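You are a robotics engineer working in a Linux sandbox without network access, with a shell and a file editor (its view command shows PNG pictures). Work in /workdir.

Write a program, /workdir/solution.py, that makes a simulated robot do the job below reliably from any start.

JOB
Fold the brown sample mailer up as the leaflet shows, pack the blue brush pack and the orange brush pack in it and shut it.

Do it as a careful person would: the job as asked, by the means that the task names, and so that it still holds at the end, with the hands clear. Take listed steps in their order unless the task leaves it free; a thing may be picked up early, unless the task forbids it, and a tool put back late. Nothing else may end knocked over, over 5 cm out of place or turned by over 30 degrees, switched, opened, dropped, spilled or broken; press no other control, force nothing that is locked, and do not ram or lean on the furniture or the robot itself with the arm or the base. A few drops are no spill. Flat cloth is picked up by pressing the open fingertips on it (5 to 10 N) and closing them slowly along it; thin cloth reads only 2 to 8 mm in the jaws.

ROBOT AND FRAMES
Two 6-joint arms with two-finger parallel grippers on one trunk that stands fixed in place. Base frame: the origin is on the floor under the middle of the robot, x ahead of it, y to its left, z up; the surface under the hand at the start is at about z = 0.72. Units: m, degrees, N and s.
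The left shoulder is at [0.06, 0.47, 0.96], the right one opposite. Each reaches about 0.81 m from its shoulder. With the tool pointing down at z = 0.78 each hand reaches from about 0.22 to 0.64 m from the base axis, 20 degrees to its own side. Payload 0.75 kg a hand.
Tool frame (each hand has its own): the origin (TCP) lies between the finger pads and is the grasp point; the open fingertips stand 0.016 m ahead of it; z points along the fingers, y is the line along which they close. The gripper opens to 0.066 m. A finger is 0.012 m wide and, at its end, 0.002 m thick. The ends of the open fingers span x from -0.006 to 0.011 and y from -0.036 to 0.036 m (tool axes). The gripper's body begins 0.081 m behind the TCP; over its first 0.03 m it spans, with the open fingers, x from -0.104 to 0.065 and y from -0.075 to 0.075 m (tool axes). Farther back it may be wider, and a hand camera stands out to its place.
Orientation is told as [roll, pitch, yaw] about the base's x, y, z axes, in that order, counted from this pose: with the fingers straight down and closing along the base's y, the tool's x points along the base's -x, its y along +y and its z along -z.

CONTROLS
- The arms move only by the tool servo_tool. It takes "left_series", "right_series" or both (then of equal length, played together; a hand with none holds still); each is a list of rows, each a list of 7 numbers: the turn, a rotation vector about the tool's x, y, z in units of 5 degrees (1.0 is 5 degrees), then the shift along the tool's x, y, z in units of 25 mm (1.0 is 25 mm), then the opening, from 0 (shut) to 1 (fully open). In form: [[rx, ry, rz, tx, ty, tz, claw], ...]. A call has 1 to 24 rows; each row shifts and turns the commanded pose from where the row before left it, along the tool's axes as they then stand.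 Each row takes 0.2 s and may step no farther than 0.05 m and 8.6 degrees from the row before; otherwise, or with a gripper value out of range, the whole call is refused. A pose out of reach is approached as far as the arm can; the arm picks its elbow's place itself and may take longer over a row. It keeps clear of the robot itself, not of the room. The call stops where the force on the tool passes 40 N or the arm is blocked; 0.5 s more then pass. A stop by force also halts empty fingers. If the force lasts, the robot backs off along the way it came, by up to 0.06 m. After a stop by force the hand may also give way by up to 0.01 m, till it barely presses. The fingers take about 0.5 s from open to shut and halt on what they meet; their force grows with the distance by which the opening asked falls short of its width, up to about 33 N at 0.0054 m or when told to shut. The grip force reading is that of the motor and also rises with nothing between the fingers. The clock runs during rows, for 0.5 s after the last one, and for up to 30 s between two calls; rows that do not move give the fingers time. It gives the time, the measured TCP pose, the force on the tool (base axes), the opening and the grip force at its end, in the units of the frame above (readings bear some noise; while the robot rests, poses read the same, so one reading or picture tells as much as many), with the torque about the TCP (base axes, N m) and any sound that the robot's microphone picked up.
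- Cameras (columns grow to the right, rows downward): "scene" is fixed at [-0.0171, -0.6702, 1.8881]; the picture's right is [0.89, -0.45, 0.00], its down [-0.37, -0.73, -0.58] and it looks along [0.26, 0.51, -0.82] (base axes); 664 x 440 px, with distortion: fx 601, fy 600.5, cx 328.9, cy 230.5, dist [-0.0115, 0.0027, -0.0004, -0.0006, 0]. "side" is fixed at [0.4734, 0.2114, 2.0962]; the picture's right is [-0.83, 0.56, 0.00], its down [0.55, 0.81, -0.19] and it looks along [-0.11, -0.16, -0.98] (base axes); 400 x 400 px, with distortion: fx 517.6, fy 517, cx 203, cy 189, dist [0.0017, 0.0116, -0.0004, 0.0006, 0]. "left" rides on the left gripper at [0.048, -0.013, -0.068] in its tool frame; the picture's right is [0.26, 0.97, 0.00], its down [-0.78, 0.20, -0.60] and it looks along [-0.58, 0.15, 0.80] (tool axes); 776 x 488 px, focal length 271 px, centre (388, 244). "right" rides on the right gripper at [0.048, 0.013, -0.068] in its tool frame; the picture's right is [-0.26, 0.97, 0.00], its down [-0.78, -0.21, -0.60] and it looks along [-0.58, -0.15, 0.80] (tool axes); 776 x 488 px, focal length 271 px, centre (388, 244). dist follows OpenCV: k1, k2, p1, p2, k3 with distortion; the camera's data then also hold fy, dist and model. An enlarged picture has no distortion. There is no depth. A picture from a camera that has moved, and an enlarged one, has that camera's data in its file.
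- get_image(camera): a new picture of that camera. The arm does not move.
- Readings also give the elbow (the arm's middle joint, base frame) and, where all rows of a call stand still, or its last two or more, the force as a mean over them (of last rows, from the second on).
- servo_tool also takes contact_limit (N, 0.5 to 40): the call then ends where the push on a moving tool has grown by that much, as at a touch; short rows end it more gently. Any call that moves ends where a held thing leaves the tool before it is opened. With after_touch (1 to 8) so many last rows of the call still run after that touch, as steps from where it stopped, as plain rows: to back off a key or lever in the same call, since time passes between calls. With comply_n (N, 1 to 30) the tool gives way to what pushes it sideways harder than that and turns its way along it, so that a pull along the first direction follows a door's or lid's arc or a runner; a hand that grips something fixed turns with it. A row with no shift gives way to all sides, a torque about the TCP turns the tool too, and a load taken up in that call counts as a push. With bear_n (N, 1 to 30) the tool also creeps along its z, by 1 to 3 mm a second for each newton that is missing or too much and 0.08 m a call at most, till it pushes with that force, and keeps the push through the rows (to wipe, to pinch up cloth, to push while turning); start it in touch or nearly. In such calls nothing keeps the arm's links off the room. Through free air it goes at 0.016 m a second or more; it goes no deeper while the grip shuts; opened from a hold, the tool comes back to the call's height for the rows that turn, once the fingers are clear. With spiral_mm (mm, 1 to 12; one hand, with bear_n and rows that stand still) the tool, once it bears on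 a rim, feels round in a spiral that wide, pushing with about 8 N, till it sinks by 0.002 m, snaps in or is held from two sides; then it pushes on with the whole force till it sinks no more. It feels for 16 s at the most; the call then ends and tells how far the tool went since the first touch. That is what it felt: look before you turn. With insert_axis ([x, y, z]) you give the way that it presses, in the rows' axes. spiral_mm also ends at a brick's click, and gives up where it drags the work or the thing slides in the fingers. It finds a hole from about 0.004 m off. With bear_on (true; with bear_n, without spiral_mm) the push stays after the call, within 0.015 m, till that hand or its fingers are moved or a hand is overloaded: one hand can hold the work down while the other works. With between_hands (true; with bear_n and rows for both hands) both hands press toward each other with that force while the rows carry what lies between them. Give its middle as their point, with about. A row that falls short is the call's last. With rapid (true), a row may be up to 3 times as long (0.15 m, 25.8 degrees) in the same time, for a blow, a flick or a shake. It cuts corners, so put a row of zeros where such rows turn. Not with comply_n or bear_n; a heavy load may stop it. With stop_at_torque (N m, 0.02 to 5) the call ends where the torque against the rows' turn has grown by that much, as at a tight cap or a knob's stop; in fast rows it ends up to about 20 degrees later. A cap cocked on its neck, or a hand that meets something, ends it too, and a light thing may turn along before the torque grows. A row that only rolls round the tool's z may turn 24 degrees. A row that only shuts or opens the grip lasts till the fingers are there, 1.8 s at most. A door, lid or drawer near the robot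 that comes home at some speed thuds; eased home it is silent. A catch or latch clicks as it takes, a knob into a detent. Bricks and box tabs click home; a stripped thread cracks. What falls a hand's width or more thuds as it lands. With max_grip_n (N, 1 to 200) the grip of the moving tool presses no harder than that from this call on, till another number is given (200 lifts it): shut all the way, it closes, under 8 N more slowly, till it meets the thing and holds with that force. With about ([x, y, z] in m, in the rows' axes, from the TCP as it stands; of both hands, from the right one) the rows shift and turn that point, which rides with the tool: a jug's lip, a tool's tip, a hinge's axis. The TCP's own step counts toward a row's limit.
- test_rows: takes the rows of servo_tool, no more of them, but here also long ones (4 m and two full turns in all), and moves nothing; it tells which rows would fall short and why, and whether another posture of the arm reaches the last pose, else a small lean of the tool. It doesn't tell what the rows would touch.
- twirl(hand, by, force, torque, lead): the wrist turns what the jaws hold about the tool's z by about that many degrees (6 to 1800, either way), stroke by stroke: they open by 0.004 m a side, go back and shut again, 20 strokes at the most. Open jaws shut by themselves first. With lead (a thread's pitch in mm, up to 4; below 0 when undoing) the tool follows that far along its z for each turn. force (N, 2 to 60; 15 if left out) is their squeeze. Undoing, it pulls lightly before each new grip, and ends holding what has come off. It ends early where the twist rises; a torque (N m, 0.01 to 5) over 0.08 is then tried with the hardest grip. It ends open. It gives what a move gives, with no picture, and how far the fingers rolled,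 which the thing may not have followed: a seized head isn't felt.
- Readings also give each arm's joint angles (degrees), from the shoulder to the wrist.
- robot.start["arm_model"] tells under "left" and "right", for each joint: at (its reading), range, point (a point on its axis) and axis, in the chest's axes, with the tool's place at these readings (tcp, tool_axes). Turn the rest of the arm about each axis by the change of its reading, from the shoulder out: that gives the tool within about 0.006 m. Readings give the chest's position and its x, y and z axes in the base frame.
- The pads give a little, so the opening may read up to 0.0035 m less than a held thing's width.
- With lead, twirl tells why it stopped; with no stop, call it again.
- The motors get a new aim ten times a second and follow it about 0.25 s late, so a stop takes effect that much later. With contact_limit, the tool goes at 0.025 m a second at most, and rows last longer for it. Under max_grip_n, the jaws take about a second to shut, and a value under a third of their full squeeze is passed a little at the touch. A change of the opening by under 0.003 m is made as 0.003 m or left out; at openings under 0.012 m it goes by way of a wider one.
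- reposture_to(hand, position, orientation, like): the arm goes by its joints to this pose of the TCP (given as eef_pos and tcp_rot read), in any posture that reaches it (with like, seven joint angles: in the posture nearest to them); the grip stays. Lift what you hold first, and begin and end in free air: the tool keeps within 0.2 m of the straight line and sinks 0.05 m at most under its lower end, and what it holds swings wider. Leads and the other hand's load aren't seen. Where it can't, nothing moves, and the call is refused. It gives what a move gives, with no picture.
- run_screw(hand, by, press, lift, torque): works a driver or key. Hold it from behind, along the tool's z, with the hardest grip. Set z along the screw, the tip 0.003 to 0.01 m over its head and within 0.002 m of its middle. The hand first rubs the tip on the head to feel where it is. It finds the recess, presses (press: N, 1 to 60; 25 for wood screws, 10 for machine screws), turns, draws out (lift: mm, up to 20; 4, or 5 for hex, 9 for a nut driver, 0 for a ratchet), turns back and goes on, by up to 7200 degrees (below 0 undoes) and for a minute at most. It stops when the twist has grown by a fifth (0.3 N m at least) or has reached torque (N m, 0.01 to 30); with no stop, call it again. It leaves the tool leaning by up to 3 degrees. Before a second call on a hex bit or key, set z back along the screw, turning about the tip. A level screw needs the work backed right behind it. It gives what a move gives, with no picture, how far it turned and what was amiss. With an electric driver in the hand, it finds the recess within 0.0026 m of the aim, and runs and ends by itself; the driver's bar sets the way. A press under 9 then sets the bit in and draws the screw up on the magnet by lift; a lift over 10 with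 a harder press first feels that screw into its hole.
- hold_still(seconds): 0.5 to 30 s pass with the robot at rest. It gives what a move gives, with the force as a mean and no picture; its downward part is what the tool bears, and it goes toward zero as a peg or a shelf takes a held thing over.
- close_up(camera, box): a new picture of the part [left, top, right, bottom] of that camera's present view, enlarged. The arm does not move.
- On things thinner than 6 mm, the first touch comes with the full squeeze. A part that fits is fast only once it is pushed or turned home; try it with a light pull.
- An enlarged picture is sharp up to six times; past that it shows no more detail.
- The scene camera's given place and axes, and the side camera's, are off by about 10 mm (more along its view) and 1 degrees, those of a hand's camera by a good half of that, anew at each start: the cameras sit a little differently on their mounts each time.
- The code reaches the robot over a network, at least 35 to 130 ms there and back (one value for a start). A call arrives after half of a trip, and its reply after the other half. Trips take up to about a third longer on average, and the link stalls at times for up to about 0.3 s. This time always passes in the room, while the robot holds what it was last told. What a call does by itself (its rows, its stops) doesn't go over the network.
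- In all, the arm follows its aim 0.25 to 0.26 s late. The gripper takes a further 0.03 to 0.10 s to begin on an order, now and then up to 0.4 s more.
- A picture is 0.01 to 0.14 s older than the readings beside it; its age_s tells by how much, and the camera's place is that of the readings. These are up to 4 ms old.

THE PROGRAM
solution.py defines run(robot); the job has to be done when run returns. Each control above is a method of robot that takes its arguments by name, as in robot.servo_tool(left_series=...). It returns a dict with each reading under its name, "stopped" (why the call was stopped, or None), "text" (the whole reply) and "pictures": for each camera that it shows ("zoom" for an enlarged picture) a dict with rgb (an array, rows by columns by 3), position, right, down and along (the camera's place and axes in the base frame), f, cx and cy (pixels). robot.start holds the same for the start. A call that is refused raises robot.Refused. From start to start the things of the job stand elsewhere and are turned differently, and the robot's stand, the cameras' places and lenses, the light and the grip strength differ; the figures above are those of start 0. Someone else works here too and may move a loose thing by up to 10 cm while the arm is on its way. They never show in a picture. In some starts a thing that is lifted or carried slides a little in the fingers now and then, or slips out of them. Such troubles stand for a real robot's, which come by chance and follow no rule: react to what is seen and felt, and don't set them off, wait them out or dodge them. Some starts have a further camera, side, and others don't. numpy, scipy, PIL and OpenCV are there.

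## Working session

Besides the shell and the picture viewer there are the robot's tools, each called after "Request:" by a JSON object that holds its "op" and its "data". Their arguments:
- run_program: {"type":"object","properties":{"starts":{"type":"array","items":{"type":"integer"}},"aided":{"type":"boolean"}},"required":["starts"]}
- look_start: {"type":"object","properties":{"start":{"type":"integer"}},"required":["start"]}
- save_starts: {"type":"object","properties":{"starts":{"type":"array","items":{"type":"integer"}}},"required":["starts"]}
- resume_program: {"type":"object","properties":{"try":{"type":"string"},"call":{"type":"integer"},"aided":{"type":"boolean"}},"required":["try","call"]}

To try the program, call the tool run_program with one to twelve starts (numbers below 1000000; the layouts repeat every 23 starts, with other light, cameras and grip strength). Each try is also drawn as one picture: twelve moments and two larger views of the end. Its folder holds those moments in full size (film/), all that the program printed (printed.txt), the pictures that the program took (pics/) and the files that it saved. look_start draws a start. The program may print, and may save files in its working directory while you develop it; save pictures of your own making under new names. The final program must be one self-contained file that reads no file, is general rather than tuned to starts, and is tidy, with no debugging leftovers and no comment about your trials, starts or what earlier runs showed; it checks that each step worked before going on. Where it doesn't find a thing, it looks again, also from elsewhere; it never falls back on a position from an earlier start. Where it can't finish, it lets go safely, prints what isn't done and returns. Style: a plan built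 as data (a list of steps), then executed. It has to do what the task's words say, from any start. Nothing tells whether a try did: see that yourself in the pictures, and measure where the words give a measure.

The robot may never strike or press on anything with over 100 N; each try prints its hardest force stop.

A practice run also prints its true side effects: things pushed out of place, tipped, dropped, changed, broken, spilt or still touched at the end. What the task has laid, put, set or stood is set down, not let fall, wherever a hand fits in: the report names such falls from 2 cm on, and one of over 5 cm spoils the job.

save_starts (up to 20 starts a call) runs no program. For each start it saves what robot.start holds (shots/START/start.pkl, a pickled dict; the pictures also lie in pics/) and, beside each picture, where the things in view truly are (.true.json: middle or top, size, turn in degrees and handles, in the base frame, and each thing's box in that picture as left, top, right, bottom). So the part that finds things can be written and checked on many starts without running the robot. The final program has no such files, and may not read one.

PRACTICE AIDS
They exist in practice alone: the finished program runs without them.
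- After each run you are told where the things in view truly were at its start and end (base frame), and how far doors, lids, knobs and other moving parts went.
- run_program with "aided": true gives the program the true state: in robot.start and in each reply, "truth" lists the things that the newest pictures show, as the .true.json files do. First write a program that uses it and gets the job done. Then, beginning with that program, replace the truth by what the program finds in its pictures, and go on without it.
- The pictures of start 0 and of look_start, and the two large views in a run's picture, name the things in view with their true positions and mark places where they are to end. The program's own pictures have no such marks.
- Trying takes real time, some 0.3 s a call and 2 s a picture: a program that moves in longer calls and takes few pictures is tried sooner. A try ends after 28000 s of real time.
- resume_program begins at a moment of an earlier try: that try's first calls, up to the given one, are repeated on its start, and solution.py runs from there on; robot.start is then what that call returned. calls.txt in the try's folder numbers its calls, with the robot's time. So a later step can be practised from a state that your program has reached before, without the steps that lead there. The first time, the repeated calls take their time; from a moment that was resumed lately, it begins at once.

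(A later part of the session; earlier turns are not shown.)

```bash
cd /workdir/dev; python3 build.py; cp ../solution.py final_062.py; wc ../solution.py; python3 -m py_compile ../solution.py && echo ok; diff <(cat final_060.py) ../solution.py | head -400
```

```text
unused set() set() set()
3413 lines; 0 too long
  3424  17634 130493 ../solution.py
ok
370c370
<             raise Short('out of reach for the %s arm' % self.hand)
---
>             raise NoWay('out of reach for the %s arm' % self.hand)
373c373
<             raise Short('the %s arm is at a joint limit' % self.hand)
---
>             raise NoWay('the %s arm is at a joint limit' % self.hand)
508,509c508,511
<             elif why or 'out of reach' in self.last['text']:
<                 raise Short(why or 'out of reach')
---
>             elif why:
>                 raise Short(why)
>             elif 'out of reach' in self.last['text']:
>                 raise NoWay('out of reach')
714c716
< # The corners of a gripper's body (m, tool frame).
---
> # The corners of a gripper's body and of the wrist behind it (m, tool frame).
717c719
<     + [(66, y, -72) for y in (-27, 27)] + [(x, y, -130) for x in (-35, 35) for y in (-40, 40)]
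---
>     + [(66, y, -72) for y in (-27, 27)] + [(x, y, z) for x in (-35, 35) for y in (-40, 40) for z in (-130, -220)]
1202,1203c1204,1205
< def gaps(rig, hand, Q, width):
<     """How far (mm) an arm at these joint angles keeps from everything around it."""
---
> def margins(rig, hand, Q, width):
>     """How far (mm) an arm at these joint angles keeps from the room, from the other arm and from the mailer."""
1216c1218,1223
<     return np.minimum.reduce([room, apart, gap - through])
---
>     return np.c_[room, apart, gap - through]
> 
> 
> def gaps(rig, hand, Q, width):
>     """How far (mm) an arm at these joint angles keeps from everything around it."""
>     return margins(rig, hand, Q, width).min(1)
1240c1247
<     ends = gaps(rig, hand, np.array([q0, q]), max(width, a.opening))
---
>     ends = margins(rig, hand, np.array([q0, q]), max(width, a.opening))
1247c1254,1257
<             want, np.min([e - 2 + 150 * np.linalg.norm(tips - t, axis=1) for e, t in zip(ends, tips[[0, -1]])], axis=0)
---
>             want,
>             np.min(
>                 [e - 2 + 150 * np.linalg.norm(tips - t, axis=1)[:, None] for e, t in zip(ends, tips[[0, -1]])], axis=0
>             )
1249c1259
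<         spare = (gaps(rig, hand, Q, max(width, a.opening)) - need).min()
---
>         spare = (margins(rig, hand, Q, max(width, a.opening)) - need).min()
1856a1867,1874
> def stand_off(rig, hand, goal, *offsets):
>     """A waypoint above another and behind it, by the first of these offsets (mm) that the arm has room for."""
>     p, R, width, q = goal
>     P = np.array([p + (UPWARD * rise - R[:, 2] * back) / 1000 for rise, back in offsets])
>     spare = room_near(rig, hand, P, np.array([R] * len(P)), q)[1]
>     return (P[np.minimum(spare[:len(P)], -1.5).argmax()], R, width)
> 
> 
1859,1860c1877,1878
<     p, R, width, q = goal
<     travel(rig, hand, rig.arm[hand].joints(p - R[:, 2] * back / 1000 + UPWARD * rise / 1000, R, q), width)
---
>     p, R, width = stand_off(rig, hand, goal, (rise, back), (rise, max(back, 33)), (0.7 * rise, max(back, 33)))
>     travel(rig, hand, rig.arm[hand].joints(p, R, goal[3]), width)
1873c1891,1893
<     """Draw a hand back along its fingers, then up (mm)."""
---
>     """Draw a hand back along its fingers, then up (mm); where the arm lacks the room, it cuts the corner."""
>     start = (*rig.here(hand), rig.arm[hand].q_goal)
>     corner = stand_off(rig, hand, start, (0, back), (0.3 * rise, back), (0.3 * rise, 0.6 * back), (0.3 * rise, 0))
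1875c1895,1900
<     rig.move(hand, [rig.here(hand, back=back)] * (back > 0) + [rig.here(hand, (0, 0, rise), back)], step=0.02)
---
>     rig.move(
>         hand,
>         [corner] * (back > 0)
>         + [stand_off(rig, hand, start, (rise, back), (rise, max(back, 33)), (0.7 * rise, max(back, 33)), (rise, 0))],
>         step=0.02
>     )
1901,1903c1926,1955
<     """How far sets of points keep from the tray."""
<     q = (P - rig.tray[:2]) @ rotation([0, 0, rig.tray[2]])[:2, :2]
<     return np.linalg.norm(np.maximum(abs(q) - [0.085, 0.095], 0), axis=-1).min(-1)
---
>     """How far sets of points keep from the tray; below zero where they reach into it."""
>     q = abs((P - rig.tray[:2]) @ rotation([0, 0, rig.tray[2]])[:2, :2]) - [0.085, 0.095]
>     return (np.linalg.norm(np.maximum(q, 0), axis=-1) + np.minimum(q.max(-1), 0)).min(-1)
> 
> 
> def route_to(rig, P, goal, apart):
>     """The poses on the way to a place, by the least detour that keeps an outline off the tray."""
>     start = pose_of(rig)
> 
>     def gap(pose):
>         return tray_gap(rig, placed(P, pose))
> 
>     needs = np.minimum(apart, gap(start) + 0.001 * np.arange(54)) - 0.002
>     detours = np.array(
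>         [
>             [start, (start[0], max(y * out, start[1]), start[2]), (goal[0], y, goal[2]), goal]
>             for y in np.arange(goal[1], 0.4, 0.01)
>             for out in (0, 1)
>         ]
>     )
>     routes = [
>         [
>             p + (q - p) * u
>             for p, q in zip(stops, stops[1:])
>             for u in np.arange(1, 19) / 18 if np.abs(q - p).max() > 0.001
>         ]
>         for stops in detours
>     ]
>     lacks = [max([0] + [need - gap(pose) for need, pose in zip(needs, route)]) for route in routes]
>     return routes[np.argmin(lacks)][2::3]
1924,1925d1975
<     start = pose_of(rig)
<     gap = min(apart - 0.001, tray_gap(rig, placed(P, start)) - 0.002)
1948,1956c1998
<     for y in np.arange(goal[1], 0.4, 0.01):
<         via = np.array([goal[0], y, goal[2]])
<         if all(tray_gap(rig, placed(P, start + (via - start) * u)) > gap for u in np.linspace(0, 1, 15)):
<             break
<     return [
<         p + (q - p) * u
<         for p, q in ((start, via), (via, goal))
<         for u in np.arange(1, 7) / 6 if np.abs(q - p).max() > 0.001
<     ]
---
>     return route_to(rig, P, goal, apart)
2146c2188
<             rig.move(hand, [opened(w, max(0, was - 7))], step=0.004, ang=3, resume=False, max_grip_n=20)
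---
>             rig.move(hand, [opened(w, max(0, was - 7))], step=0.003, ang=3, resume=False, max_grip_n=20)
2341c2383
<     leans = [(t, m) for t in range(4, 37, 8) for m in (s, -s)]
---
>     leans = [(t, m) for t in range(4, 37, 4) for m in (s, -s)]
2374c2416
<     """What a hand has to reach to hold the front wall, and perhaps to tip the mailer up by it."""
---
>     """What a hand has to reach to hold the front wall, even after a drift, and perhaps to tip the mailer by it."""
2377c2419,2422
<     return (hand, [(p - R[:, :, 2] * 0.033, R), borne(grip)] + [tipped(rig, p, R)] * tipping)
---
>     return (
>         hand,
>         [(p - R[:, :, 2] * 0.033, R), borne(grip), (p - rig.axes[:, 0] * 0.006, R)] + [tipped(rig, p, R)] * tipping
>     )
2397c2442
<         [front_grip(rig, hand, np.clip(2 * out + 18, 30, 66), max(0, out - 25)), grip, borne(grip)] + later,
---
>         [front_grip(rig, hand, np.clip(2 * out + 18, 30, 66), max(0, out - 25)), grip, borne(grip), *later, grip],
2409c2454
< def lid_grip(rig, hand, back, Y, width):
---
> def lid_grip(rig, hand, back, Y, width, most=41):
2412c2457,2459
<     station = beside(rig, hand, 'lid', A, point('lid', A, (130, SIDE[hand] * Y, 0)), width, None, range(1, 42, 8), 15)
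---
>     station = beside(
>         rig, hand, 'lid', A, point('lid', A, (130, SIDE[hand] * Y, 0)), width, None, range(1, most + 1, 8), 15
>     )
2428c2475
<     approach(rig, hand, way[0], 40)
---
>     approach(rig, hand, way[0], 40, 15)
2532c2579,2583
<         [*ear_needs(rig, 1), front_need(rig, 'right'), ('right', [lid_grip(rig, 'right', 80, 60, 0)])]
---
>         [
>             *ear_needs(rig, 1),
>             front_need(rig, 'right'),
>             ('right', [lid_grip(rig, 'right', 80, Y, 0, 9) for Y in (60, 183)])
>         ]
3223,3230c3274,3276
<         acts += (
<             [
<                 lambda hand=hand: rig.move(hand, [rig.here(hand, back=40)]),
<                 lambda hand=hand: rig.move(hand, [rig.here(hand, (0, 0, 60))])
<             ]
<             * int(low)
<             + [lambda hand=hand: home(rig, hand)]
<         )
---
>         acts += [lambda hand=hand: leave(rig, hand, 0, 40), lambda hand=hand: leave(rig, hand, 60)] * int(low) + [
>             lambda hand=hand: home(rig, hand)
>         ]
3338c3384,3385
<     for rig.attempt in range(5):
---
>     for tries in range(8):
>         rig.attempt = min(tries, 4)
3343c3390
<                     look(rig, HANDS[1 - rig.attempt % 2], *step.hinges, 'wingL', 'wingR', views=2)
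---
>                     look(rig, HANDS[1 - tries % 2], *step.hinges, 'wingL', 'wingR', views=2)
```

```bash
cd /workdir/dev; cat all.sh; cat tfinal.py | head -40; time timeout 560 nice ./all.sh 0 24 "  stopped|   Short|  not yet" "mu_f=0.9,mu_c=0.7,mu_t=0.6" 0 1 4 6
```

```text
#!/bin/bash
# all.sh from to "grep pattern" kw layouts...
a=$1; z=$2; pat=$3; kw=$4; shift 4; mkdir -p /tmp/out
printf '%s\n' "$@" | OMP_NUM_THREADS=1 xargs -P${P:-2} -I{} sh -c "python3 drv.py {} $a $z '$kw' > /tmp/out/{}.txt 2>&1"
for n in "$@"; do
 if grep -qE "^fail" /tmp/out/$n.txt; then echo "$n: $(grep '^==' /tmp/out/$n.txt | tail -1 | cut -d' ' -f2-5) $(grep -E '^(Short|Runt|.*Error)' /tmp/out/$n.txt | tail -1 | cut -c1-90) $(grep -oE 'File "steps", line [0-9]+' /tmp/out/$n.txt | tail -1| cut -d' ' -f4)"; fi
 grep -E "^($pat)" /tmp/out/$n.txt | sed "s/^/$n: /;s/F\[[^]]*\]//" | cut -c1-${W:-130}; done; echo finished
import sys,time,sim
G={}; exec(compile(open('/workdir/solution.py').read(),'solution','exec'),G)
r=sim.Robot(int(sys.argv[1]),mu_f=0.9,mu_c=0.7,mu_t=0.6); t0=time.time()
G['print']=lambda *a:print('%.0f'%(time.time()-t0),*a,flush=True)
G['run'](r)
finished
real	6m25.377s
user	12m10.939s
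sys	0m21.447s
```

```bash
cd /workdir/dev; for n in 0 1 4 6; do echo "-- $n"; grep -E '^==' /tmp/out/$n.txt | tail -2 | cut -c1-120; tail -2 /tmp/out/$n.txt | cut -c1-200; done; cmp ../solution.py final_062.py && echo same
```

```text
-- 0
== 22 fold the left wing t=647 calls=310 real 167
== 23 shut the lid t=688 calls=329 real 179
shut l[-41  45 127] F[0 0 0] w66 back=91 lid=91 tuck=88 |m [10 -1] -2 t0 L.tipp>lid:6
later l[-53  44 127] F[0 0 0] w66  |m [0 0] 0 t0 
-- 1
== 22 fold the left wing t=668 calls=314 real 169
== 23 shut the lid t=711 calls=335 real 183
shut l[-41  45 127] F[0 0 0] w66 back=91 lid=91 tuck=88 |m [10 -1] -2 t0 L.tipp>lid:6
later l[-53  44 127] F[0 0 0] w66  |m [0 0] 0 t0 
-- 4
== 22 fold the left wing t=662 calls=312 real 171
== 23 shut the lid t=703 calls=331 real 185
shut l[-42  45 127] F[0 0 0] w66 back=91 lid=91 tuck=88 |m [10 -1] -2 t0 L.tipp>lid:9
later l[-53  44 127] F[0 0 0] w66  |m [0 0] 0 t0 
-- 6
== 22 fold the left wing t=652 calls=313 real 168
== 23 shut the lid t=693 calls=332 real 181
shut l[-41  45 127] F[0 0 0] w66 lid=91 tuck=88 |m [10 -1] -2 t0 L.tipp>lid:6
later l[-53  44 127] F[0 0 0] w66  |m [0 0] 0 t0 
same
```

Request:
{"op": "run_program", "data": {"starts": [141,160,145,138,139,142,144,146,147,150,152,154]}}

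```text
start 141: the program ran to its end; ended at 1325 s after 609 calls; force stops 0; side effects: none; picture: runs/062_start141/film.png
truly, at the start (base frame, m): brown sample mailer middle [0.324, 0.267, 0.721], turned -90.0 degrees; blue brush pack middle [0.422, -0.158, 0.733], turned -120.0 degrees; brown sample mailer inside top [0.328, 0.267, 0.723], turned -90.0 degrees; orange brush pack middle [0.352, -0.118, 0.733], turned -120.0 degrees; brown sample mailer back wall middle [0.408, 0.267, 0.721], turned to -0.0 degrees (shut 90.0, open 0.0); brown sample mailer left outer wall middle [0.324, 0.392, 0.721], turned to -0.0 degrees (shut 90.0, open 0.0); brown sample mailer left back ear middle [0.405, 0.38, 0.721], turned to 0.0 degrees (shut 90.0, open 0.0); brown sample mailer front wall middle [0.242, 0.266, 0.721], turned to 0.0 degrees (shut 90.0, open 0.0); brown sample mailer left wall top middle [0.323, 0.427, 0.721], turned to -0.0 degrees (shut 90.0, open 0.0); brown sample mailer right inner wall middle [0.326, 0.073, 0.721], turned to -0.0 degrees (shut 90.0, open 0.0); brown sample mailer left front ear middle [0.242, 0.379, 0.721], turned to -0.0 degrees (shut 90.0, open 0.0); brown sample mailer right wall top middle [0.326, 0.107, 0.721], turned to -0.0 degrees (shut 90.0, open 0.0); brown sample mailer lid middle [0.489, 0.268, 0.721], turned to -0.0 degrees (shut 90.0, open 0.0); brown sample mailer left inner wall middle [0.323, 0.46, 0.721], turned to -0.0 degrees (shut 90.0, open 0.0); brown sample mailer left lid wing middle [0.488, 0.373, 0.721], turned to 0.0 degrees (shut 90.0, open 0.0); brown sample mailer right back ear middle [0.407, 0.155, 0.721], turned to 0.0 degrees (shut 90.0, open 0.0)
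truly, at the end (base frame, m): brown sample mailer middle [0.337, 0.156, 0.721], turned -85.0 degrees; blue brush pack middle [0.367, 0.161, 0.732], turned -85.0 degrees; brown sample mailer inside top [0.341, 0.156, 0.723], turned -85.0 degrees; orange brush pack middle [0.331, 0.157, 0.741], turned -85.0 degrees
truly, parts that move: brown sample mailer back wall turns from 90 (shut) to 0 (open) degrees: -0 at the start, -0.4 to 141.6 on the way, 91.2 at the end; brown sample mailer left outer wall turns from 90 (shut) to 0 (open) degrees: -0 at the start, -1.8 to 90.5 on the way, 89.6 at the end; brown sample mailer left back ear turns from 90 (shut) to 0 (open) degrees: 0 at the start, -13.3 to 158.2 on the way, 89.5 at the end; brown sample mailer front wall turns from 90 (shut) to 0 (open) degrees: 0 at the start, 0 to 128.6 on the way, 89.2 at the end; brown sample mailer left wall top turns from 90 (shut) to 0 (open) degrees: -0 at the start, -0 to 90.8 on the way, 79.6 at the end; brown sample mailer right inner wall turns from 90 (shut) to 0 (open) degrees: -0 at the start, -0.1 to 111.1 on the way, 92 at the end; brown sample mailer left front ear turns from 90 (shut) to 0 (open) degrees: -0 at the start, -1.1 to 157.2 on the way, 89.5 at the end; brown sample mailer right wall top turns from 90 (shut) to 0 (open) degrees: -0 at the start, -0.4 to 99.2 on the way, 87.3 at the end
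find the mailer and the tray
fold the front wall up
lift a back ear
raise the back wall
crease the back wall
bring the mailer near
turn the right back ear in
turn the left back ear in
turn the left front ear in
shift the mailer for its right side
turn the right front ear in
raise the right outer wall
draw the mailer near
raise the left outer wall
roll the left wall in
roll the right wall in
make room for packing
pack the blue brush pack
push the blue brush pack to the back
pack the orange brush pack
fold the tuck flap
fold the right wing
fold the left wing
shut the lid
The mailer is packed and shut.

start 160: the program ran to its end; ended at 1293 s after 584 calls; force stops 0; side effects: none; picture: runs/062_start160/film.png
truly, at the start (base frame, m): brown sample mailer middle [0.376, 0.265, 0.721], turned -95.0 degrees; blue brush pack middle [0.438, -0.039, 0.733], turned -12.0 degrees; brown sample mailer inside top [0.38, 0.265, 0.723], turned -95.0 degrees; orange brush pack middle [0.422, -0.117, 0.733], turned -12.0 degrees; black sample tray middle [0.43, -0.078, 0.724], turned -102.0 degrees; brown sample mailer right inner wall middle [0.36, 0.072, 0.721], turned to -0.0 degrees (shut 90.0, open 0.0); brown sample mailer right wall top middle [0.362, 0.106, 0.721], turned to -0.0 degrees (shut 90.0, open 0.0); brown sample mailer right outer wall middle [0.365, 0.141, 0.721], turned to -0.0 degrees (shut 90.0, open 0.0); brown sample mailer left outer wall middle [0.386, 0.39, 0.721], turned to -0.0 degrees (shut 90.0, open 0.0); brown sample mailer left back ear middle [0.466, 0.371, 0.721], turned to 0.0 degrees (shut 90.0, open 0.0); brown sample mailer back wall middle [0.459, 0.259, 0.721], turned to -0.0 degrees (shut 90.0, open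 0.0); brown sample mailer right back ear middle [0.448, 0.147, 0.721], turned to 0.0 degrees (shut 90.0, open 0.0); brown sample mailer right front ear middle [0.285, 0.16, 0.721], turned to -0.0 degrees (shut 90.0, open 0.0); brown sample mailer left wall top middle [0.389, 0.425, 0.721], turned to -0.0 degrees (shut 90.0, open 0.0); brown sample mailer left front ear middle [0.304, 0.384, 0.721], turned to -0.0 degrees (shut 90.0, open 0.0); brown sample mailer front wall middle [0.293, 0.272, 0.721], turned to 0.0 degrees (shut 90.0, open 0.0)
truly, at the end (base frame, m): brown sample mailer middle [0.354, 0.159, 0.721], turned -87.0 degrees; blue brush pack middle [0.384, 0.162, 0.732], turned 93.0 degrees; brown sample mailer inside top [0.358, 0.159, 0.723], turned -87.0 degrees; orange brush pack middle [0.344, 0.162, 0.74], turned -87.0 degrees; brown sample mailer left wall top middle [0.349, 0.249, 0.785], turned to 86.4 degrees (shut 90.0, open 0.0); brown sample mailer lid middle [0.354, 0.159, 0.782], turned to 91.5 degrees (shut 90.0, open 0.0); brown sample mailer left lid wing middle [0.351, 0.238, 0.759], turned to 96.1 degrees (shut 90.0, open 0.0); brown sample mailer left inner wall middle [0.349, 0.245, 0.754], turned to 92.9 degrees (shut 90.0, open 0.0); brown sample mailer left outer wall middle [0.348, 0.252, 0.753], turned to 89.6 degrees (shut 90.0, open 0.0); brown sample mailer left front ear middle [0.319, 0.247, 0.752], turned to 89.4 degrees (shut 90.0, open 0.0); brown sample mailer left back ear middle [0.377, 0.25, 0.751], turned to 89.5 degrees (shut 90.0, open 0.0); brown sample mailer front wall middle [0.302, 0.156, 0.753], turned to 89.2 degrees (shut 90.0, open 0.0); brown sample mailer tuck flap middle [0.305, 0.156, 0.752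], turned to 88.1 degrees (shut 90.0, open 0.0); brown sample mailer back wall middle [0.404, 0.162, 0.753], turned to 91.2 degrees (shut 90.0, open 0.0); brown sample mailer right wall top middle [0.359, 0.069, 0.785], turned to 89.4 degrees (shut 90.0, open 0.0); brown sample mailer right lid wing middle [0.36, 0.08, 0.759], turned to 97.5 degrees (shut 90.0, open 0.0)
truly, parts that move: brown sample mailer right inner wall turns from 90 (shut) to 0 (open) degrees: -0 at the start, -0.1 to 106 on the way, 89.9 at the end; brown sample mailer right wall top turns from 90 (shut) to 0 (open) degrees: -0 at the start, -0.3 to 98.9 on the way, 89.4 at the end; brown sample mailer right outer wall turns from 90 (shut) to 0 (open) degrees: -0 at the start, -0.9 to 90.5 on the way, 89.6 at the end; brown sample mailer left outer wall turns from 90 (shut) to 0 (open) degrees: -0 at the start, -2.1 to 90.4 on the way, 89.6 at the end; brown sample mailer left back ear turns from 90 (shut) to 0 (open) degrees: 0 at the start, -27.8 to 158.4 on the way, 89.5 at the end; brown sample mailer back wall turns from 90 (shut) to 0 (open) degrees: -0 at the start, -0 to 148.1 on the way, 91.2 at the end; brown sample mailer right back ear turns from 90 (shut) to 0 (open) degrees: 0 at the start, -27.8 to 163.8 on the way, 89.4 at the end; brown sample mailer right front ear turns from 90 (shut) to 0 (open) degrees: -0 at the start, -0 to 151.9 on the way, 89.4 at the end
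find the mailer and the tray
fold the front wall up
lift a back ear
raise the back wall
crease the back wall
bring the mailer near
turn the right back ear in
turn the left back ear in
turn the left front ear in
shift the mailer for its right side
turn the right front ear in
raise the right outer wall
draw the mailer near
raise the left outer wall
roll the left wall in
roll the right wall in
make room for packing
pack the blue brush pack
push the blue brush pack to the back
pack the orange brush pack
fold the tuck flap
fold the right wing
fold the left wing
shut the lid
The mailer is packed and shut.

start 145: the program ran to its end; ended at 1334 s after 596 calls; force stops 0; side effects: none; picture: runs/062_start145/film.png
truly, at the start (base frame, m): brown sample mailer middle [0.344, 0.21, 0.721], turned -101.0 degrees; blue brush pack middle [0.402, -0.204, 0.733], turned 62.0 degrees; brown sample mailer inside top [0.348, 0.209, 0.723], turned -101.0 degrees; orange brush pack middle [0.472, -0.242, 0.733], turned 62.0 degrees; brown sample mailer front wall middle [0.263, 0.225, 0.721], turned to 0.0 degrees (shut 90.0, open 0.0); brown sample mailer back wall middle [0.426, 0.194, 0.721], turned to -0.0 degrees (shut 90.0, open 0.0); brown sample mailer left outer wall middle [0.367, 0.333, 0.721], turned to -0.0 degrees (shut 90.0, open 0.0); brown sample mailer left back ear middle [0.445, 0.305, 0.721], turned to 0.0 degrees (shut 90.0, open 0.0); brown sample mailer left front ear middle [0.285, 0.335, 0.721], turned to -0.0 degrees (shut 90.0, open 0.0); black sample tray middle [0.437, -0.223, 0.724], turned -28.0 degrees; brown sample mailer left wall top middle [0.374, 0.367, 0.721], turned to -0.0 degrees (shut 90.0, open 0.0); brown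 sample mailer right outer wall middle [0.321, 0.087, 0.721], turned to -0.0 degrees (shut 90.0, open 0.0); brown sample mailer right inner wall middle [0.308, 0.019, 0.721], turned to -0.0 degrees (shut 90.0, open 0.0); brown sample mailer right back ear middle [0.403, 0.084, 0.721], turned to 0.0 degrees (shut 90.0, open 0.0); brown sample mailer right front ear middle [0.243, 0.114, 0.721], turned to -0.0 degrees (shut 90.0, open 0.0); brown sample mailer lid middle [0.506, 0.179, 0.721], turned to -0.0 degrees (shut 90.0, open 0.0)
truly, at the end (base frame, m): brown sample mailer middle [0.338, 0.157, 0.721], turned -82.0 degrees; blue brush pack middle [0.367, 0.165, 0.732], turned 98.0 degrees; brown sample mailer inside top [0.342, 0.158, 0.723], turned -82.0 degrees; orange brush pack middle [0.329, 0.16, 0.74], turned 98.0 degrees; brown sample mailer left wall top middle [0.325, 0.247, 0.785], turned to 82.1 degrees (shut 90.0, open 0.0); brown sample mailer left back ear middle [0.353, 0.251, 0.751], turned to 89.5 degrees (shut 90.0, open 0.0); brown sample mailer left lid wing middle [0.328, 0.237, 0.759], turned to 94.7 degrees (shut 90.0, open 0.0); brown sample mailer lid middle [0.338, 0.158, 0.782], turned to 91.5 degrees (shut 90.0, open 0.0); brown sample mailer left inner wall middle [0.326, 0.243, 0.755], turned to 97.2 degrees (shut 90.0, open 0.0); brown sample mailer left outer wall middle [0.325, 0.25, 0.753], turned to 89.6 degrees (shut 90.0, open 0.0); brown sample mailer back wall middle [0.388, 0.164, 0.753], turned to 91.2 degrees (shut 90.0, open 0.0); brown sample mailer left front ear middle [0.296, 0.243, 0.752], turned to 89.5 degrees (shut 90.0, open 0.0); black sample tray middle [0.437, -0.223, 0.724], turned -28.0 degrees
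truly, parts that move: brown sample mailer front wall turns from 90 (shut) to 0 (open) degrees: 0 at the start, 0 to 126.9 on the way, 89.2 at the end; brown sample mailer back wall turns from 90 (shut) to 0 (open) degrees: -0 at the start, -0 to 145.1 on the way, 91.2 at the end; brown sample mailer left outer wall turns from 90 (shut) to 0 (open) degrees: -0 at the start, -1.3 to 90.7 on the way, 89.6 at the end; brown sample mailer left back ear turns from 90 (shut) to 0 (open) degrees: 0 at the start, -21.3 to 162.7 on the way, 89.5 at the end; brown sample mailer left front ear turns from 90 (shut) to 0 (open) degrees: -0 at the start, -0 to 159.3 on the way, 89.5 at the end; brown sample mailer left wall top turns from 90 (shut) to 0 (open) degrees: -0 at the start, -0 to 96.6 on the way, 82.1 at the end; brown sample mailer right outer wall turns from 90 (shut) to 0 (open) degrees: -0 at the start, -0.5 to 90.5 on the way, 89.6 at the end; brown sample mailer right inner wall turns from 90 (shut) to 0 (open) degrees: -0 at the start, -0 to 110.4 on the way, 94.4 at the end
find the mailer and the tray
fold the front wall up
lift a back ear
raise the back wall
crease the back wall
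bring the mailer near
turn the right back ear in
turn the left back ear in
turn the left front ear in
shift the mailer for its right side
turn the right front ear in
  not yet
raise the right outer wall
draw the mailer near
raise the left outer wall
roll the left wall in
roll the right wall in
make room for packing
pack the blue brush pack
push the blue brush pack to the back
pack the orange brush pack
fold the tuck flap
fold the right wing
fold the left wing
shut the lid
The mailer is packed and shut.

start 138: the program ran to its end; ended at 1291 s after 595 calls; force stops 0; side effects: none; picture: runs/062_start138/film.png
truly, at the start (base frame, m): brown sample mailer middle [0.334, 0.086, 0.721], turned -62.0 degrees; blue brush pack middle [0.359, -0.284, 0.733], turned 58.0 degrees; brown sample mailer inside top [0.338, 0.088, 0.723], turned -62.0 degrees; orange brush pack middle [0.427, -0.327, 0.733], turned 58.0 degrees; black sample tray middle [0.393, -0.306, 0.724], turned -32.0 degrees; brown sample mailer back wall middle [0.408, 0.125, 0.721], turned to -0.0 degrees (shut 90.0, open 0.0); brown sample mailer front wall middle [0.261, 0.047, 0.721], turned to 0.0 degrees (shut 90.0, open 0.0); brown sample mailer left outer wall middle [0.276, 0.196, 0.721], turned to -0.0 degrees (shut 90.0, open 0.0); brown sample mailer left back ear middle [0.354, 0.224, 0.721], turned to 0.0 degrees (shut 90.0, open 0.0); brown sample mailer right outer wall middle [0.393, -0.025, 0.721], turned to -0.0 degrees (shut 90.0, open 0.0); brown sample mailer left front ear middle [0.21, 0.147, 0.721], turned to -0.0 degrees (shut 90.0, open 0.0); brown sample mailer right back ear middle [0.459, 0.025, 0.721], turned to 0.0 degrees (shut 90.0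, open 0.0); brown sample mailer left wall top middle [0.26, 0.227, 0.721], turned to -0.0 degrees (shut 90.0, open 0.0); brown sample mailer lid middle [0.48, 0.163, 0.721], turned to -0.0 degrees (shut 90.0, open 0.0); brown sample mailer right front ear middle [0.315, -0.052, 0.721], turned to -0.0 degrees (shut 90.0, open 0.0); brown sample mailer right wall top middle [0.409, -0.055, 0.721], turned to -0.0 degrees (shut 90.0, open 0.0)
truly, at the end (base frame, m): brown sample mailer middle [0.326, 0.148, 0.721], turned -82.0 degrees; blue brush pack middle [0.355, 0.157, 0.732], turned 99.0 degrees; brown sample mailer inside top [0.33, 0.148, 0.723], turned -82.0 degrees; orange brush pack middle [0.317, 0.147, 0.74], turned 99.0 degrees; brown sample mailer left wall top middle [0.313, 0.237, 0.785], turned to 80.1 degrees (shut 90.0, open 0.0); black sample tray middle [0.393, -0.306, 0.724], turned -32.0 degrees; brown sample mailer lid middle [0.326, 0.148, 0.782], turned to 91.5 degrees (shut 90.0, open 0.0)
truly, parts that move: brown sample mailer back wall turns from 90 (shut) to 0 (open) degrees: -0 at the start, -0 to 145.8 on the way, 91.2 at the end; brown sample mailer front wall turns from 90 (shut) to 0 (open) degrees: 0 at the start, 0 to 130 on the way, 89.2 at the end; brown sample mailer left outer wall turns from 90 (shut) to 0 (open) degrees: -0 at the start, -1.7 to 90.8 on the way, 89.6 at the end; brown sample mailer left back ear turns from 90 (shut) to 0 (open) degrees: 0 at the start, -23 to 166.5 on the way, 89.5 at the end; brown sample mailer right outer wall turns from 90 (shut) to 0 (open) degrees: -0 at the start, -1.8 to 90.4 on the way, 89.6 at the end; brown sample mailer left front ear turns from 90 (shut) to 0 (open) degrees: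 -0 at the start, -0.1 to 160.2 on the way, 89.5 at the end; brown sample mailer right back ear turns from 90 (shut) to 0 (open) degrees: 0 at the start, -22 to 157.8 on the way, 89.5 at the end; brown sample mailer left wall top turns from 90 (shut) to 0 (open) degrees: -0 at the start, -0.1 to 96.3 on the way, 80.1 at the end
find the mailer and the tray
fold the front wall up
lift a back ear
raise the back wall
crease the back wall
bring the mailer near
turn the right back ear in
turn the left back ear in
turn the left front ear in
shift the mailer for its right side
turn the right front ear in
raise the right outer wall
draw the mailer near
raise the left outer wall
roll the left wall in
roll the right wall in
make room for packing
pack the blue brush pack
push the blue brush pack to the back
pack the orange brush pack
fold the tuck flap
fold the right wing
fold the left wing
shut the lid
The mailer is packed and shut.

start 139: the program ran to its end; ended at 1254 s after 579 calls; force stops 0; side effects: none; picture: runs/062_start139/film.png
truly, at the start (base frame, m): brown sample mailer middle [0.41, 0.248, 0.721], turned -103.0 degrees; blue brush pack middle [0.495, -0.065, 0.733], turned 14.0 degrees; brown sample mailer inside top [0.414, 0.247, 0.723], turned -103.0 degrees; orange brush pack middle [0.515, -0.143, 0.733], turned 14.0 degrees; brown sample mailer left outer wall middle [0.437, 0.37, 0.721], turned to -0.0 degrees (shut 90.0, open 0.0); brown sample mailer left wall top middle [0.445, 0.404, 0.721], turned to -0.0 degrees (shut 90.0, open 0.0); brown sample mailer left front ear middle [0.355, 0.376, 0.721], turned to -0.0 degrees (shut 90.0, open 0.0); brown sample mailer left inner wall middle [0.452, 0.437, 0.721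], turned to -0.0 degrees (shut 90.0, open 0.0); brown sample mailer left back ear middle [0.514, 0.34, 0.721], turned to 0.0 degrees (shut 90.0, open 0.0); brown sample mailer front wall middle [0.33, 0.266, 0.721], turned to 0.0 degrees (shut 90.0, open 0.0); brown sample mailer back wall middle [0.491, 0.23, 0.721], turned to -0.0 degrees (shut 90.0, open 0.0); brown sample mailer left lid wing middle [0.593, 0.315, 0.721], turned to 0.0 degrees (shut 90.0, open 0.0); brown sample mailer lid middle [0.571, 0.212, 0.721], turned to -0.0 degrees (shut 90.0, open 0.0); brown sample mailer right outer wall middle [0.383, 0.126, 0.721], turned to -0.0 degrees (shut 90.0, open 0.0); brown sample mailer right front ear middle [0.306, 0.156, 0.721], turned to -0.0 degrees (shut 90.0, open 0.0); brown sample mailer right back ear middle [0.465, 0.121, 0.721], turned to 0.0 degrees (shut 90.0, open 0.0)
truly, at the end (base frame, m): brown sample mailer middle [0.34, 0.144, 0.721], turned -87.0 degrees; blue brush pack middle [0.37, 0.143, 0.732], turned 92.0 degrees; brown sample mailer inside top [0.344, 0.144, 0.723], turned -87.0 degrees; orange brush pack middle [0.336, 0.139, 0.741], turned 92.0 degrees; brown sample mailer left wall top middle [0.336, 0.234, 0.785], turned to 82.2 degrees (shut 90.0, open 0.0); brown sample mailer left back ear middle [0.364, 0.235, 0.751], turned to 89.5 degrees (shut 90.0, open 0.0)
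truly, parts that move: brown sample mailer left outer wall turns from 90 (shut) to 0 (open) degrees: -0 at the start, -0.5 to 90.4 on the way, 89.6 at the end; brown sample mailer left wall top turns from 90 (shut) to 0 (open) degrees: -0 at the start, -0 to 88.8 on the way, 82.2 at the end; brown sample mailer left front ear turns from 90 (shut) to 0 (open) degrees: -0 at the start, -0.2 to 161.3 on the way, 89.5 at the end; brown sample mailer left inner wall turns from 90 (shut) to 0 (open) degrees: -0 at the start, -0 to 110.2 on the way, 97.1 at the end; brown sample mailer left back ear turns from 90 (shut) to 0 (open) degrees: 0 at the start, -25.9 to 153.8 on the way, 89.5 at the end; brown sample mailer front wall turns from 90 (shut) to 0 (open) degrees: 0 at the start, 0 to 128 on the way, 89.2 at the end; brown sample mailer back wall turns from 90 (shut) to 0 (open) degrees: -0 at the start, -0.1 to 146.9 on the way, 91.2 at the end; brown sample mailer left lid wing turns from 90 (shut) to 0 (open) degrees: 0 at the start, 0 to 160.2 on the way, 93.9 at the end
find the mailer and the tray
fold the front wall up
lift a back ear
raise the back wall
crease the back wall
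bring the mailer near
turn the right back ear in
turn the left back ear in
turn the left front ear in
shift the mailer for its right side
turn the right front ear in
raise the right outer wall
draw the mailer near
raise the left outer wall
roll the left wall in
roll the right wall in
make room for packing
pack the blue brush pack
push the blue brush pack to the back
pack the orange brush pack
fold the tuck flap
fold the right wing
fold the left wing
shut the lid
The mailer is packed and shut.

start 142: the program ran to its end; ended at 1318 s after 548 calls; force stops 1, the hardest at 42 N; side effects: none; picture: runs/062_start142/film.png
truly, at the start (base frame, m): brown sample mailer middle [0.432, 0.188, 0.721], turned -68.0 degrees; blue brush pack middle [0.53, -0.285, 0.733], turned 123.0 degrees; brown sample mailer inside top [0.436, 0.189, 0.723], turned -68.0 degrees; orange brush pack middle [0.597, -0.241, 0.733], turned 123.0 degrees; brown sample mailer front wall middle [0.355, 0.157, 0.721], turned to 0.0 degrees (shut 90.0, open 0.0); brown sample mailer left front ear middle [0.315, 0.262, 0.721], turned to -0.0 degrees (shut 90.0, open 0.0); brown sample mailer right front ear middle [0.398, 0.053, 0.721], turned to -0.0 degrees (shut 90.0, open 0.0); brown sample mailer left outer wall middle [0.386, 0.304, 0.721], turned to -0.0 degrees (shut 90.0, open 0.0); brown sample mailer right outer wall middle [0.478, 0.071, 0.721], turned to -0.0 degrees (shut 90.0, open 0.0); brown sample mailer left wall top middle [0.373, 0.336, 0.721], turned to -0.0 degrees (shut 90.0, open 0.0); brown sample mailer right wall top middle [0.491, 0.039, 0.721], turned to -0.0 degrees (shut 90.0, open 0.0); brown sample mailer back wall middle [0.509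, 0.218, 0.721], turned to -0.0 degrees (shut 90.0, open 0.0); brown sample mailer left inner wall middle [0.361, 0.368, 0.721], turned to -0.0 degrees (shut 90.0, open 0.0); brown sample mailer right inner wall middle [0.504, 0.007, 0.721], turned to -0.0 degrees (shut 90.0, open 0.0); brown sample mailer left back ear middle [0.466, 0.322, 0.721], turned to 0.0 degrees (shut 90.0, open 0.0); brown sample mailer right back ear middle [0.549, 0.113, 0.721], turned to 0.0 degrees (shut 90.0, open 0.0)
truly, at the end (base frame, m): brown sample mailer middle [0.293, 0.052, 0.721], turned -68.0 degrees; blue brush pack middle [0.53, -0.285, 0.733], turned 123.0 degrees; brown sample mailer inside top [0.296, 0.054, 0.723], turned -68.0 degrees; orange brush pack middle [0.597, -0.241, 0.733], turned 123.0 degrees; brown sample mailer left lid wing middle [0.336, 0.165, 0.835], turned to -72.7 degrees (shut 90.0, open 0.0); brown sample mailer tuck flap middle [0.335, 0.069, 0.908], turned to 6.1 degrees (shut 90.0, open 0.0); brown sample mailer right lid wing middle [0.382, -0.024, 0.831], turned to 13.3 degrees (shut 90.0, open 0.0); brown sample mailer lid middle [0.348, 0.075, 0.832], turned to 22.8 degrees (shut 90.0, open 0.0); brown sample mailer left back ear middle [0.294, 0.15, 0.756], turned to 89.8 degrees (shut 90.0, open 0.0); brown sample mailer left inner wall middle [0.221, 0.232, 0.721], turned to -0.3 degrees (shut 90.0, open 0.0); brown sample mailer left wall top middle [0.233, 0.201, 0.722], turned to -0.4 degrees (shut 90.0, open 0.0); brown sample mailer left outer wall middle [0.246, 0.168, 0.722], turned to 0.2 degrees (shut 90.0, open 0.0); brown sample mailer left front ear middle [0.203, 0.136, 0.753], turned to 21.4 degrees (shut 90.0, open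 0.0); brown sample mailer right back ear middle [0.361, -0.017, 0.756], turned to 89.9 degrees (shut 90.0, open 0.0); brown sample mailer right inner wall middle [0.365, -0.128, 0.722], turned to 0.6 degrees (shut 90.0, open 0.0); brown sample mailer back wall middle [0.348, 0.074, 0.752], turned to 75.5 degrees (shut 90.0, open 0.0)
truly, parts that move: brown sample mailer front wall turns from 90 (shut) to 0 (open) degrees: 0 at the start, 0 to 128.4 on the way, 73.5 at the end; brown sample mailer left front ear turns from 90 (shut) to 0 (open) degrees: -0 at the start, -0.1 to 40.8 on the way, 21.4 at the end; brown sample mailer right front ear turns from 90 (shut) to 0 (open) degrees: -0 at the start, -0 to 0.6 on the way, 0.1 at the end; brown sample mailer left outer wall turns from 90 (shut) to 0 (open) degrees: -0 at the start, -2 to 1.8 on the way, 0.2 at the end; brown sample mailer right outer wall turns from 90 (shut) to 0 (open) degrees: -0 at the start, -3 to 2.8 on the way, 0.1 at the end; brown sample mailer left wall top turns from 90 (shut) to 0 (open) degrees: -0 at the start, -0.5 to 1.6 on the way, -0.4 at the end; brown sample mailer right wall top turns from 90 (shut) to 0 (open) degrees: -0 at the start, -0.4 to 1 on the way, 0.5 at the end; brown sample mailer back wall turns from 90 (shut) to 0 (open) degrees: -0 at the start, -0.1 to 146.2 on the way, 75.5 at the end
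find the mailer and the tray
fold the front wall up
lift a back ear
raise the back wall
crease the back wall
bring the mailer near
turn the right back ear in
turn the left back ear in
  not yet
  stopped: stopped in row 12 (left hand): the force on the tool passed its limit at 42 N (the readings are from after the stop); the commanded pose is now the measured one
  not yet
turn the left front ear in
  stopped: the mailer has been moved
  stopped: the mailer has been moved
  stopped: it found no way there; nothing moved
  stopped: it found no way there; nothing moved
  stopped: it found no way there; nothing moved
  stopped: it found no way there; nothing moved
  stopped: it found no way there; nothing moved
  stopped: it found no way there; nothing moved
Not done: turn the left front ear in; shift the mailer for its right side; turn the right front ear in; raise the right outer wall; draw the mailer near; raise the left outer wall; roll the left wall in; roll the right wall in; make room for packing; pack the blue brush pack; push the blue brush pack to the back; pack the orange brush pack; fold the tuck flap; fold the right wing; fold the left wing; shut the lid

start 144: the program ran to its end; ended at 1386 s after 660 calls; force stops 0; side effects: none; picture: runs/062_start144/film.png
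truly, at the start (base frame, m): brown sample mailer middle [0.352, 0.166, 0.721], turned -126.0 degrees; blue brush pack middle [0.414, -0.196, 0.733], turned -71.0 degrees; brown sample mailer inside top [0.356, 0.164, 0.723], turned -126.0 degrees; orange brush pack middle [0.338, -0.221, 0.733], turned -71.0 degrees; brown sample mailer back wall middle [0.419, 0.117, 0.721], turned to -0.0 degrees (shut 90.0, open 0.0); brown sample mailer left back ear middle [0.485, 0.209, 0.721], turned to 0.0 degrees (shut 90.0, open 0.0); brown sample mailer front wall middle [0.285, 0.215, 0.721], turned to 0.0 degrees (shut 90.0, open 0.0); brown sample mailer left outer wall middle [0.426, 0.267, 0.721], turned to -0.0 degrees (shut 90.0, open 0.0); brown sample mailer lid middle [0.485, 0.069, 0.721], turned to -0.0 degrees (shut 90.0, open 0.0); brown sample mailer right back ear middle [0.352, 0.027, 0.721], turned to 0.0 degrees (shut 90.0, open 0.0); brown sample mailer right outer wall middle [0.279, 0.065, 0.721], turned to -0.0 degrees (shut 90.0, open 0.0); brown sample mailer left front ear middle [0.353, 0.305, 0.721], turned to -0.0 degrees (shut 90.0, open 0.0); brown sample mailer left wall top middle [0.447, 0.295, 0.721], turned to -0.0 degrees (shut 90.0, open 0.0); brown sample mailer left lid wing middle [0.547, 0.154, 0.721], turned to 0.0 degrees (shut 90.0, open 0.0); brown sample mailer right front ear middle [0.22, 0.123, 0.721], turned to -0.0 degrees (shut 90.0, open 0.0); brown sample mailer right wall top middle [0.258, 0.037, 0.721], turned to -0.0 degrees (shut 90.0, open 0.0)
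truly, at the end (base frame, m): brown sample mailer middle [0.335, 0.16, 0.721], turned -83.0 degrees; blue brush pack middle [0.366, 0.161, 0.732], turned -83.0 degrees; brown sample mailer inside top [0.339, 0.161, 0.723], turned -83.0 degrees; orange brush pack middle [0.329, 0.153, 0.741], turned -83.0 degrees; brown sample mailer left wall top middle [0.325, 0.25, 0.785], turned to 85.2 degrees (shut 90.0, open 0.0); brown sample mailer left outer wall middle [0.324, 0.253, 0.753], turned to 89.6 degrees (shut 90.0, open 0.0); brown sample mailer left front ear middle [0.296, 0.246, 0.752], turned to 89.4 degrees (shut 90.0, open 0.0); brown sample mailer left lid wing middle [0.327, 0.24, 0.759], turned to 94.6 degrees (shut 90.0, open 0.0); brown sample mailer left inner wall middle [0.325, 0.246, 0.754], turned to 94.1 degrees (shut 90.0, open 0.0); brown sample mailer left back ear middle [0.353, 0.253, 0.751], turned to 89.5 degrees (shut 90.0, open 0.0); black sample tray middle [0.376, -0.209, 0.724], turned -161.0 degrees; brown sample mailer lid middle [0.336, 0.16, 0.782], turned to 91.5 degrees (shut 90.0, open 0.0); brown sample mailer front wall middle [0.284, 0.154, 0.753], turned to 89.2 degrees (shut 90.0, open 0.0); brown sample mailer tuck flap middle [0.287, 0.154, 0.752], turned to 88.1 degrees (shut 90.0, open 0.0); brown sample mailer back wall middle [0.386, 0.166, 0.753], turned to 91.2 degrees (shut 90.0, open 0.0); blue work t-shirt middle [0.455, 0.653, 0.774], its own corners (two of the hem, then the upper outer ends) [[0.494, 0.732, 0.722], [0.453, 0.688, 0.721], [0.401, 0.736, 0.746], [0.437, 0.73, 0.721]], the middle of its top edge [0.447, 0.637, 0.813], 10% lying open
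truly, parts that move: brown sample mailer back wall turns from 90 (shut) to 0 (open) degrees: -0 at the start, -0 to 147.4 on the way, 91.2 at the end; brown sample mailer left back ear turns from 90 (shut) to 0 (open) degrees: 0 at the start, -27.4 to 160.1 on the way, 89.5 at the end; brown sample mailer front wall turns from 90 (shut) to 0 (open) degrees: 0 at the start, 0 to 127.2 on the way, 89.2 at the end; brown sample mailer left outer wall turns from 90 (shut) to 0 (open) degrees: -0 at the start, -0.7 to 90.5 on the way, 89.6 at the end; brown sample mailer lid turns from 90 (shut) to 0 (open) degrees: -0 at the start, -5.7 to 91.5 on the way, 91.5 at the end; brown sample mailer right back ear turns from 90 (shut) to 0 (open) degrees: 0 at the start, -26.8 to 157 on the way, 89.5 at the end; brown sample mailer right outer wall turns from 90 (shut) to 0 (open) degrees: -0 at the start, -0.7 to 90.4 on the way, 89.6 at the end; brown sample mailer left front ear turns from 90 (shut) to 0 (open) degrees: -0 at the start, -0.6 to 156.7 on the way, 89.4 at the end
find the mailer and the tray
fold the front wall up
lift a back ear
raise the back wall
crease the back wall
bring the mailer near
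turn the right back ear in
turn the left back ear in
turn the left front ear in
shift the mailer for its right side
turn the right front ear in
raise the right outer wall
draw the mailer near
raise the left outer wall
roll the left wall in
roll the right wall in
make room for packing
pack the blue brush pack
  stopped: the blue brush pack is not in the jaws
  stopped: the blue brush pack is not in the jaws
  stopped: the blue brush pack is not in the jaws
push the blue brush pack to the back
pack the orange brush pack
fold the tuck flap
fold the right wing
fold the left wing
shut the lid
The mailer is packed and shut.

start 146: the program ran to its end; ended at 1420 s after 629 calls; force stops 0; side effects: none; picture: runs/062_start146/film.png
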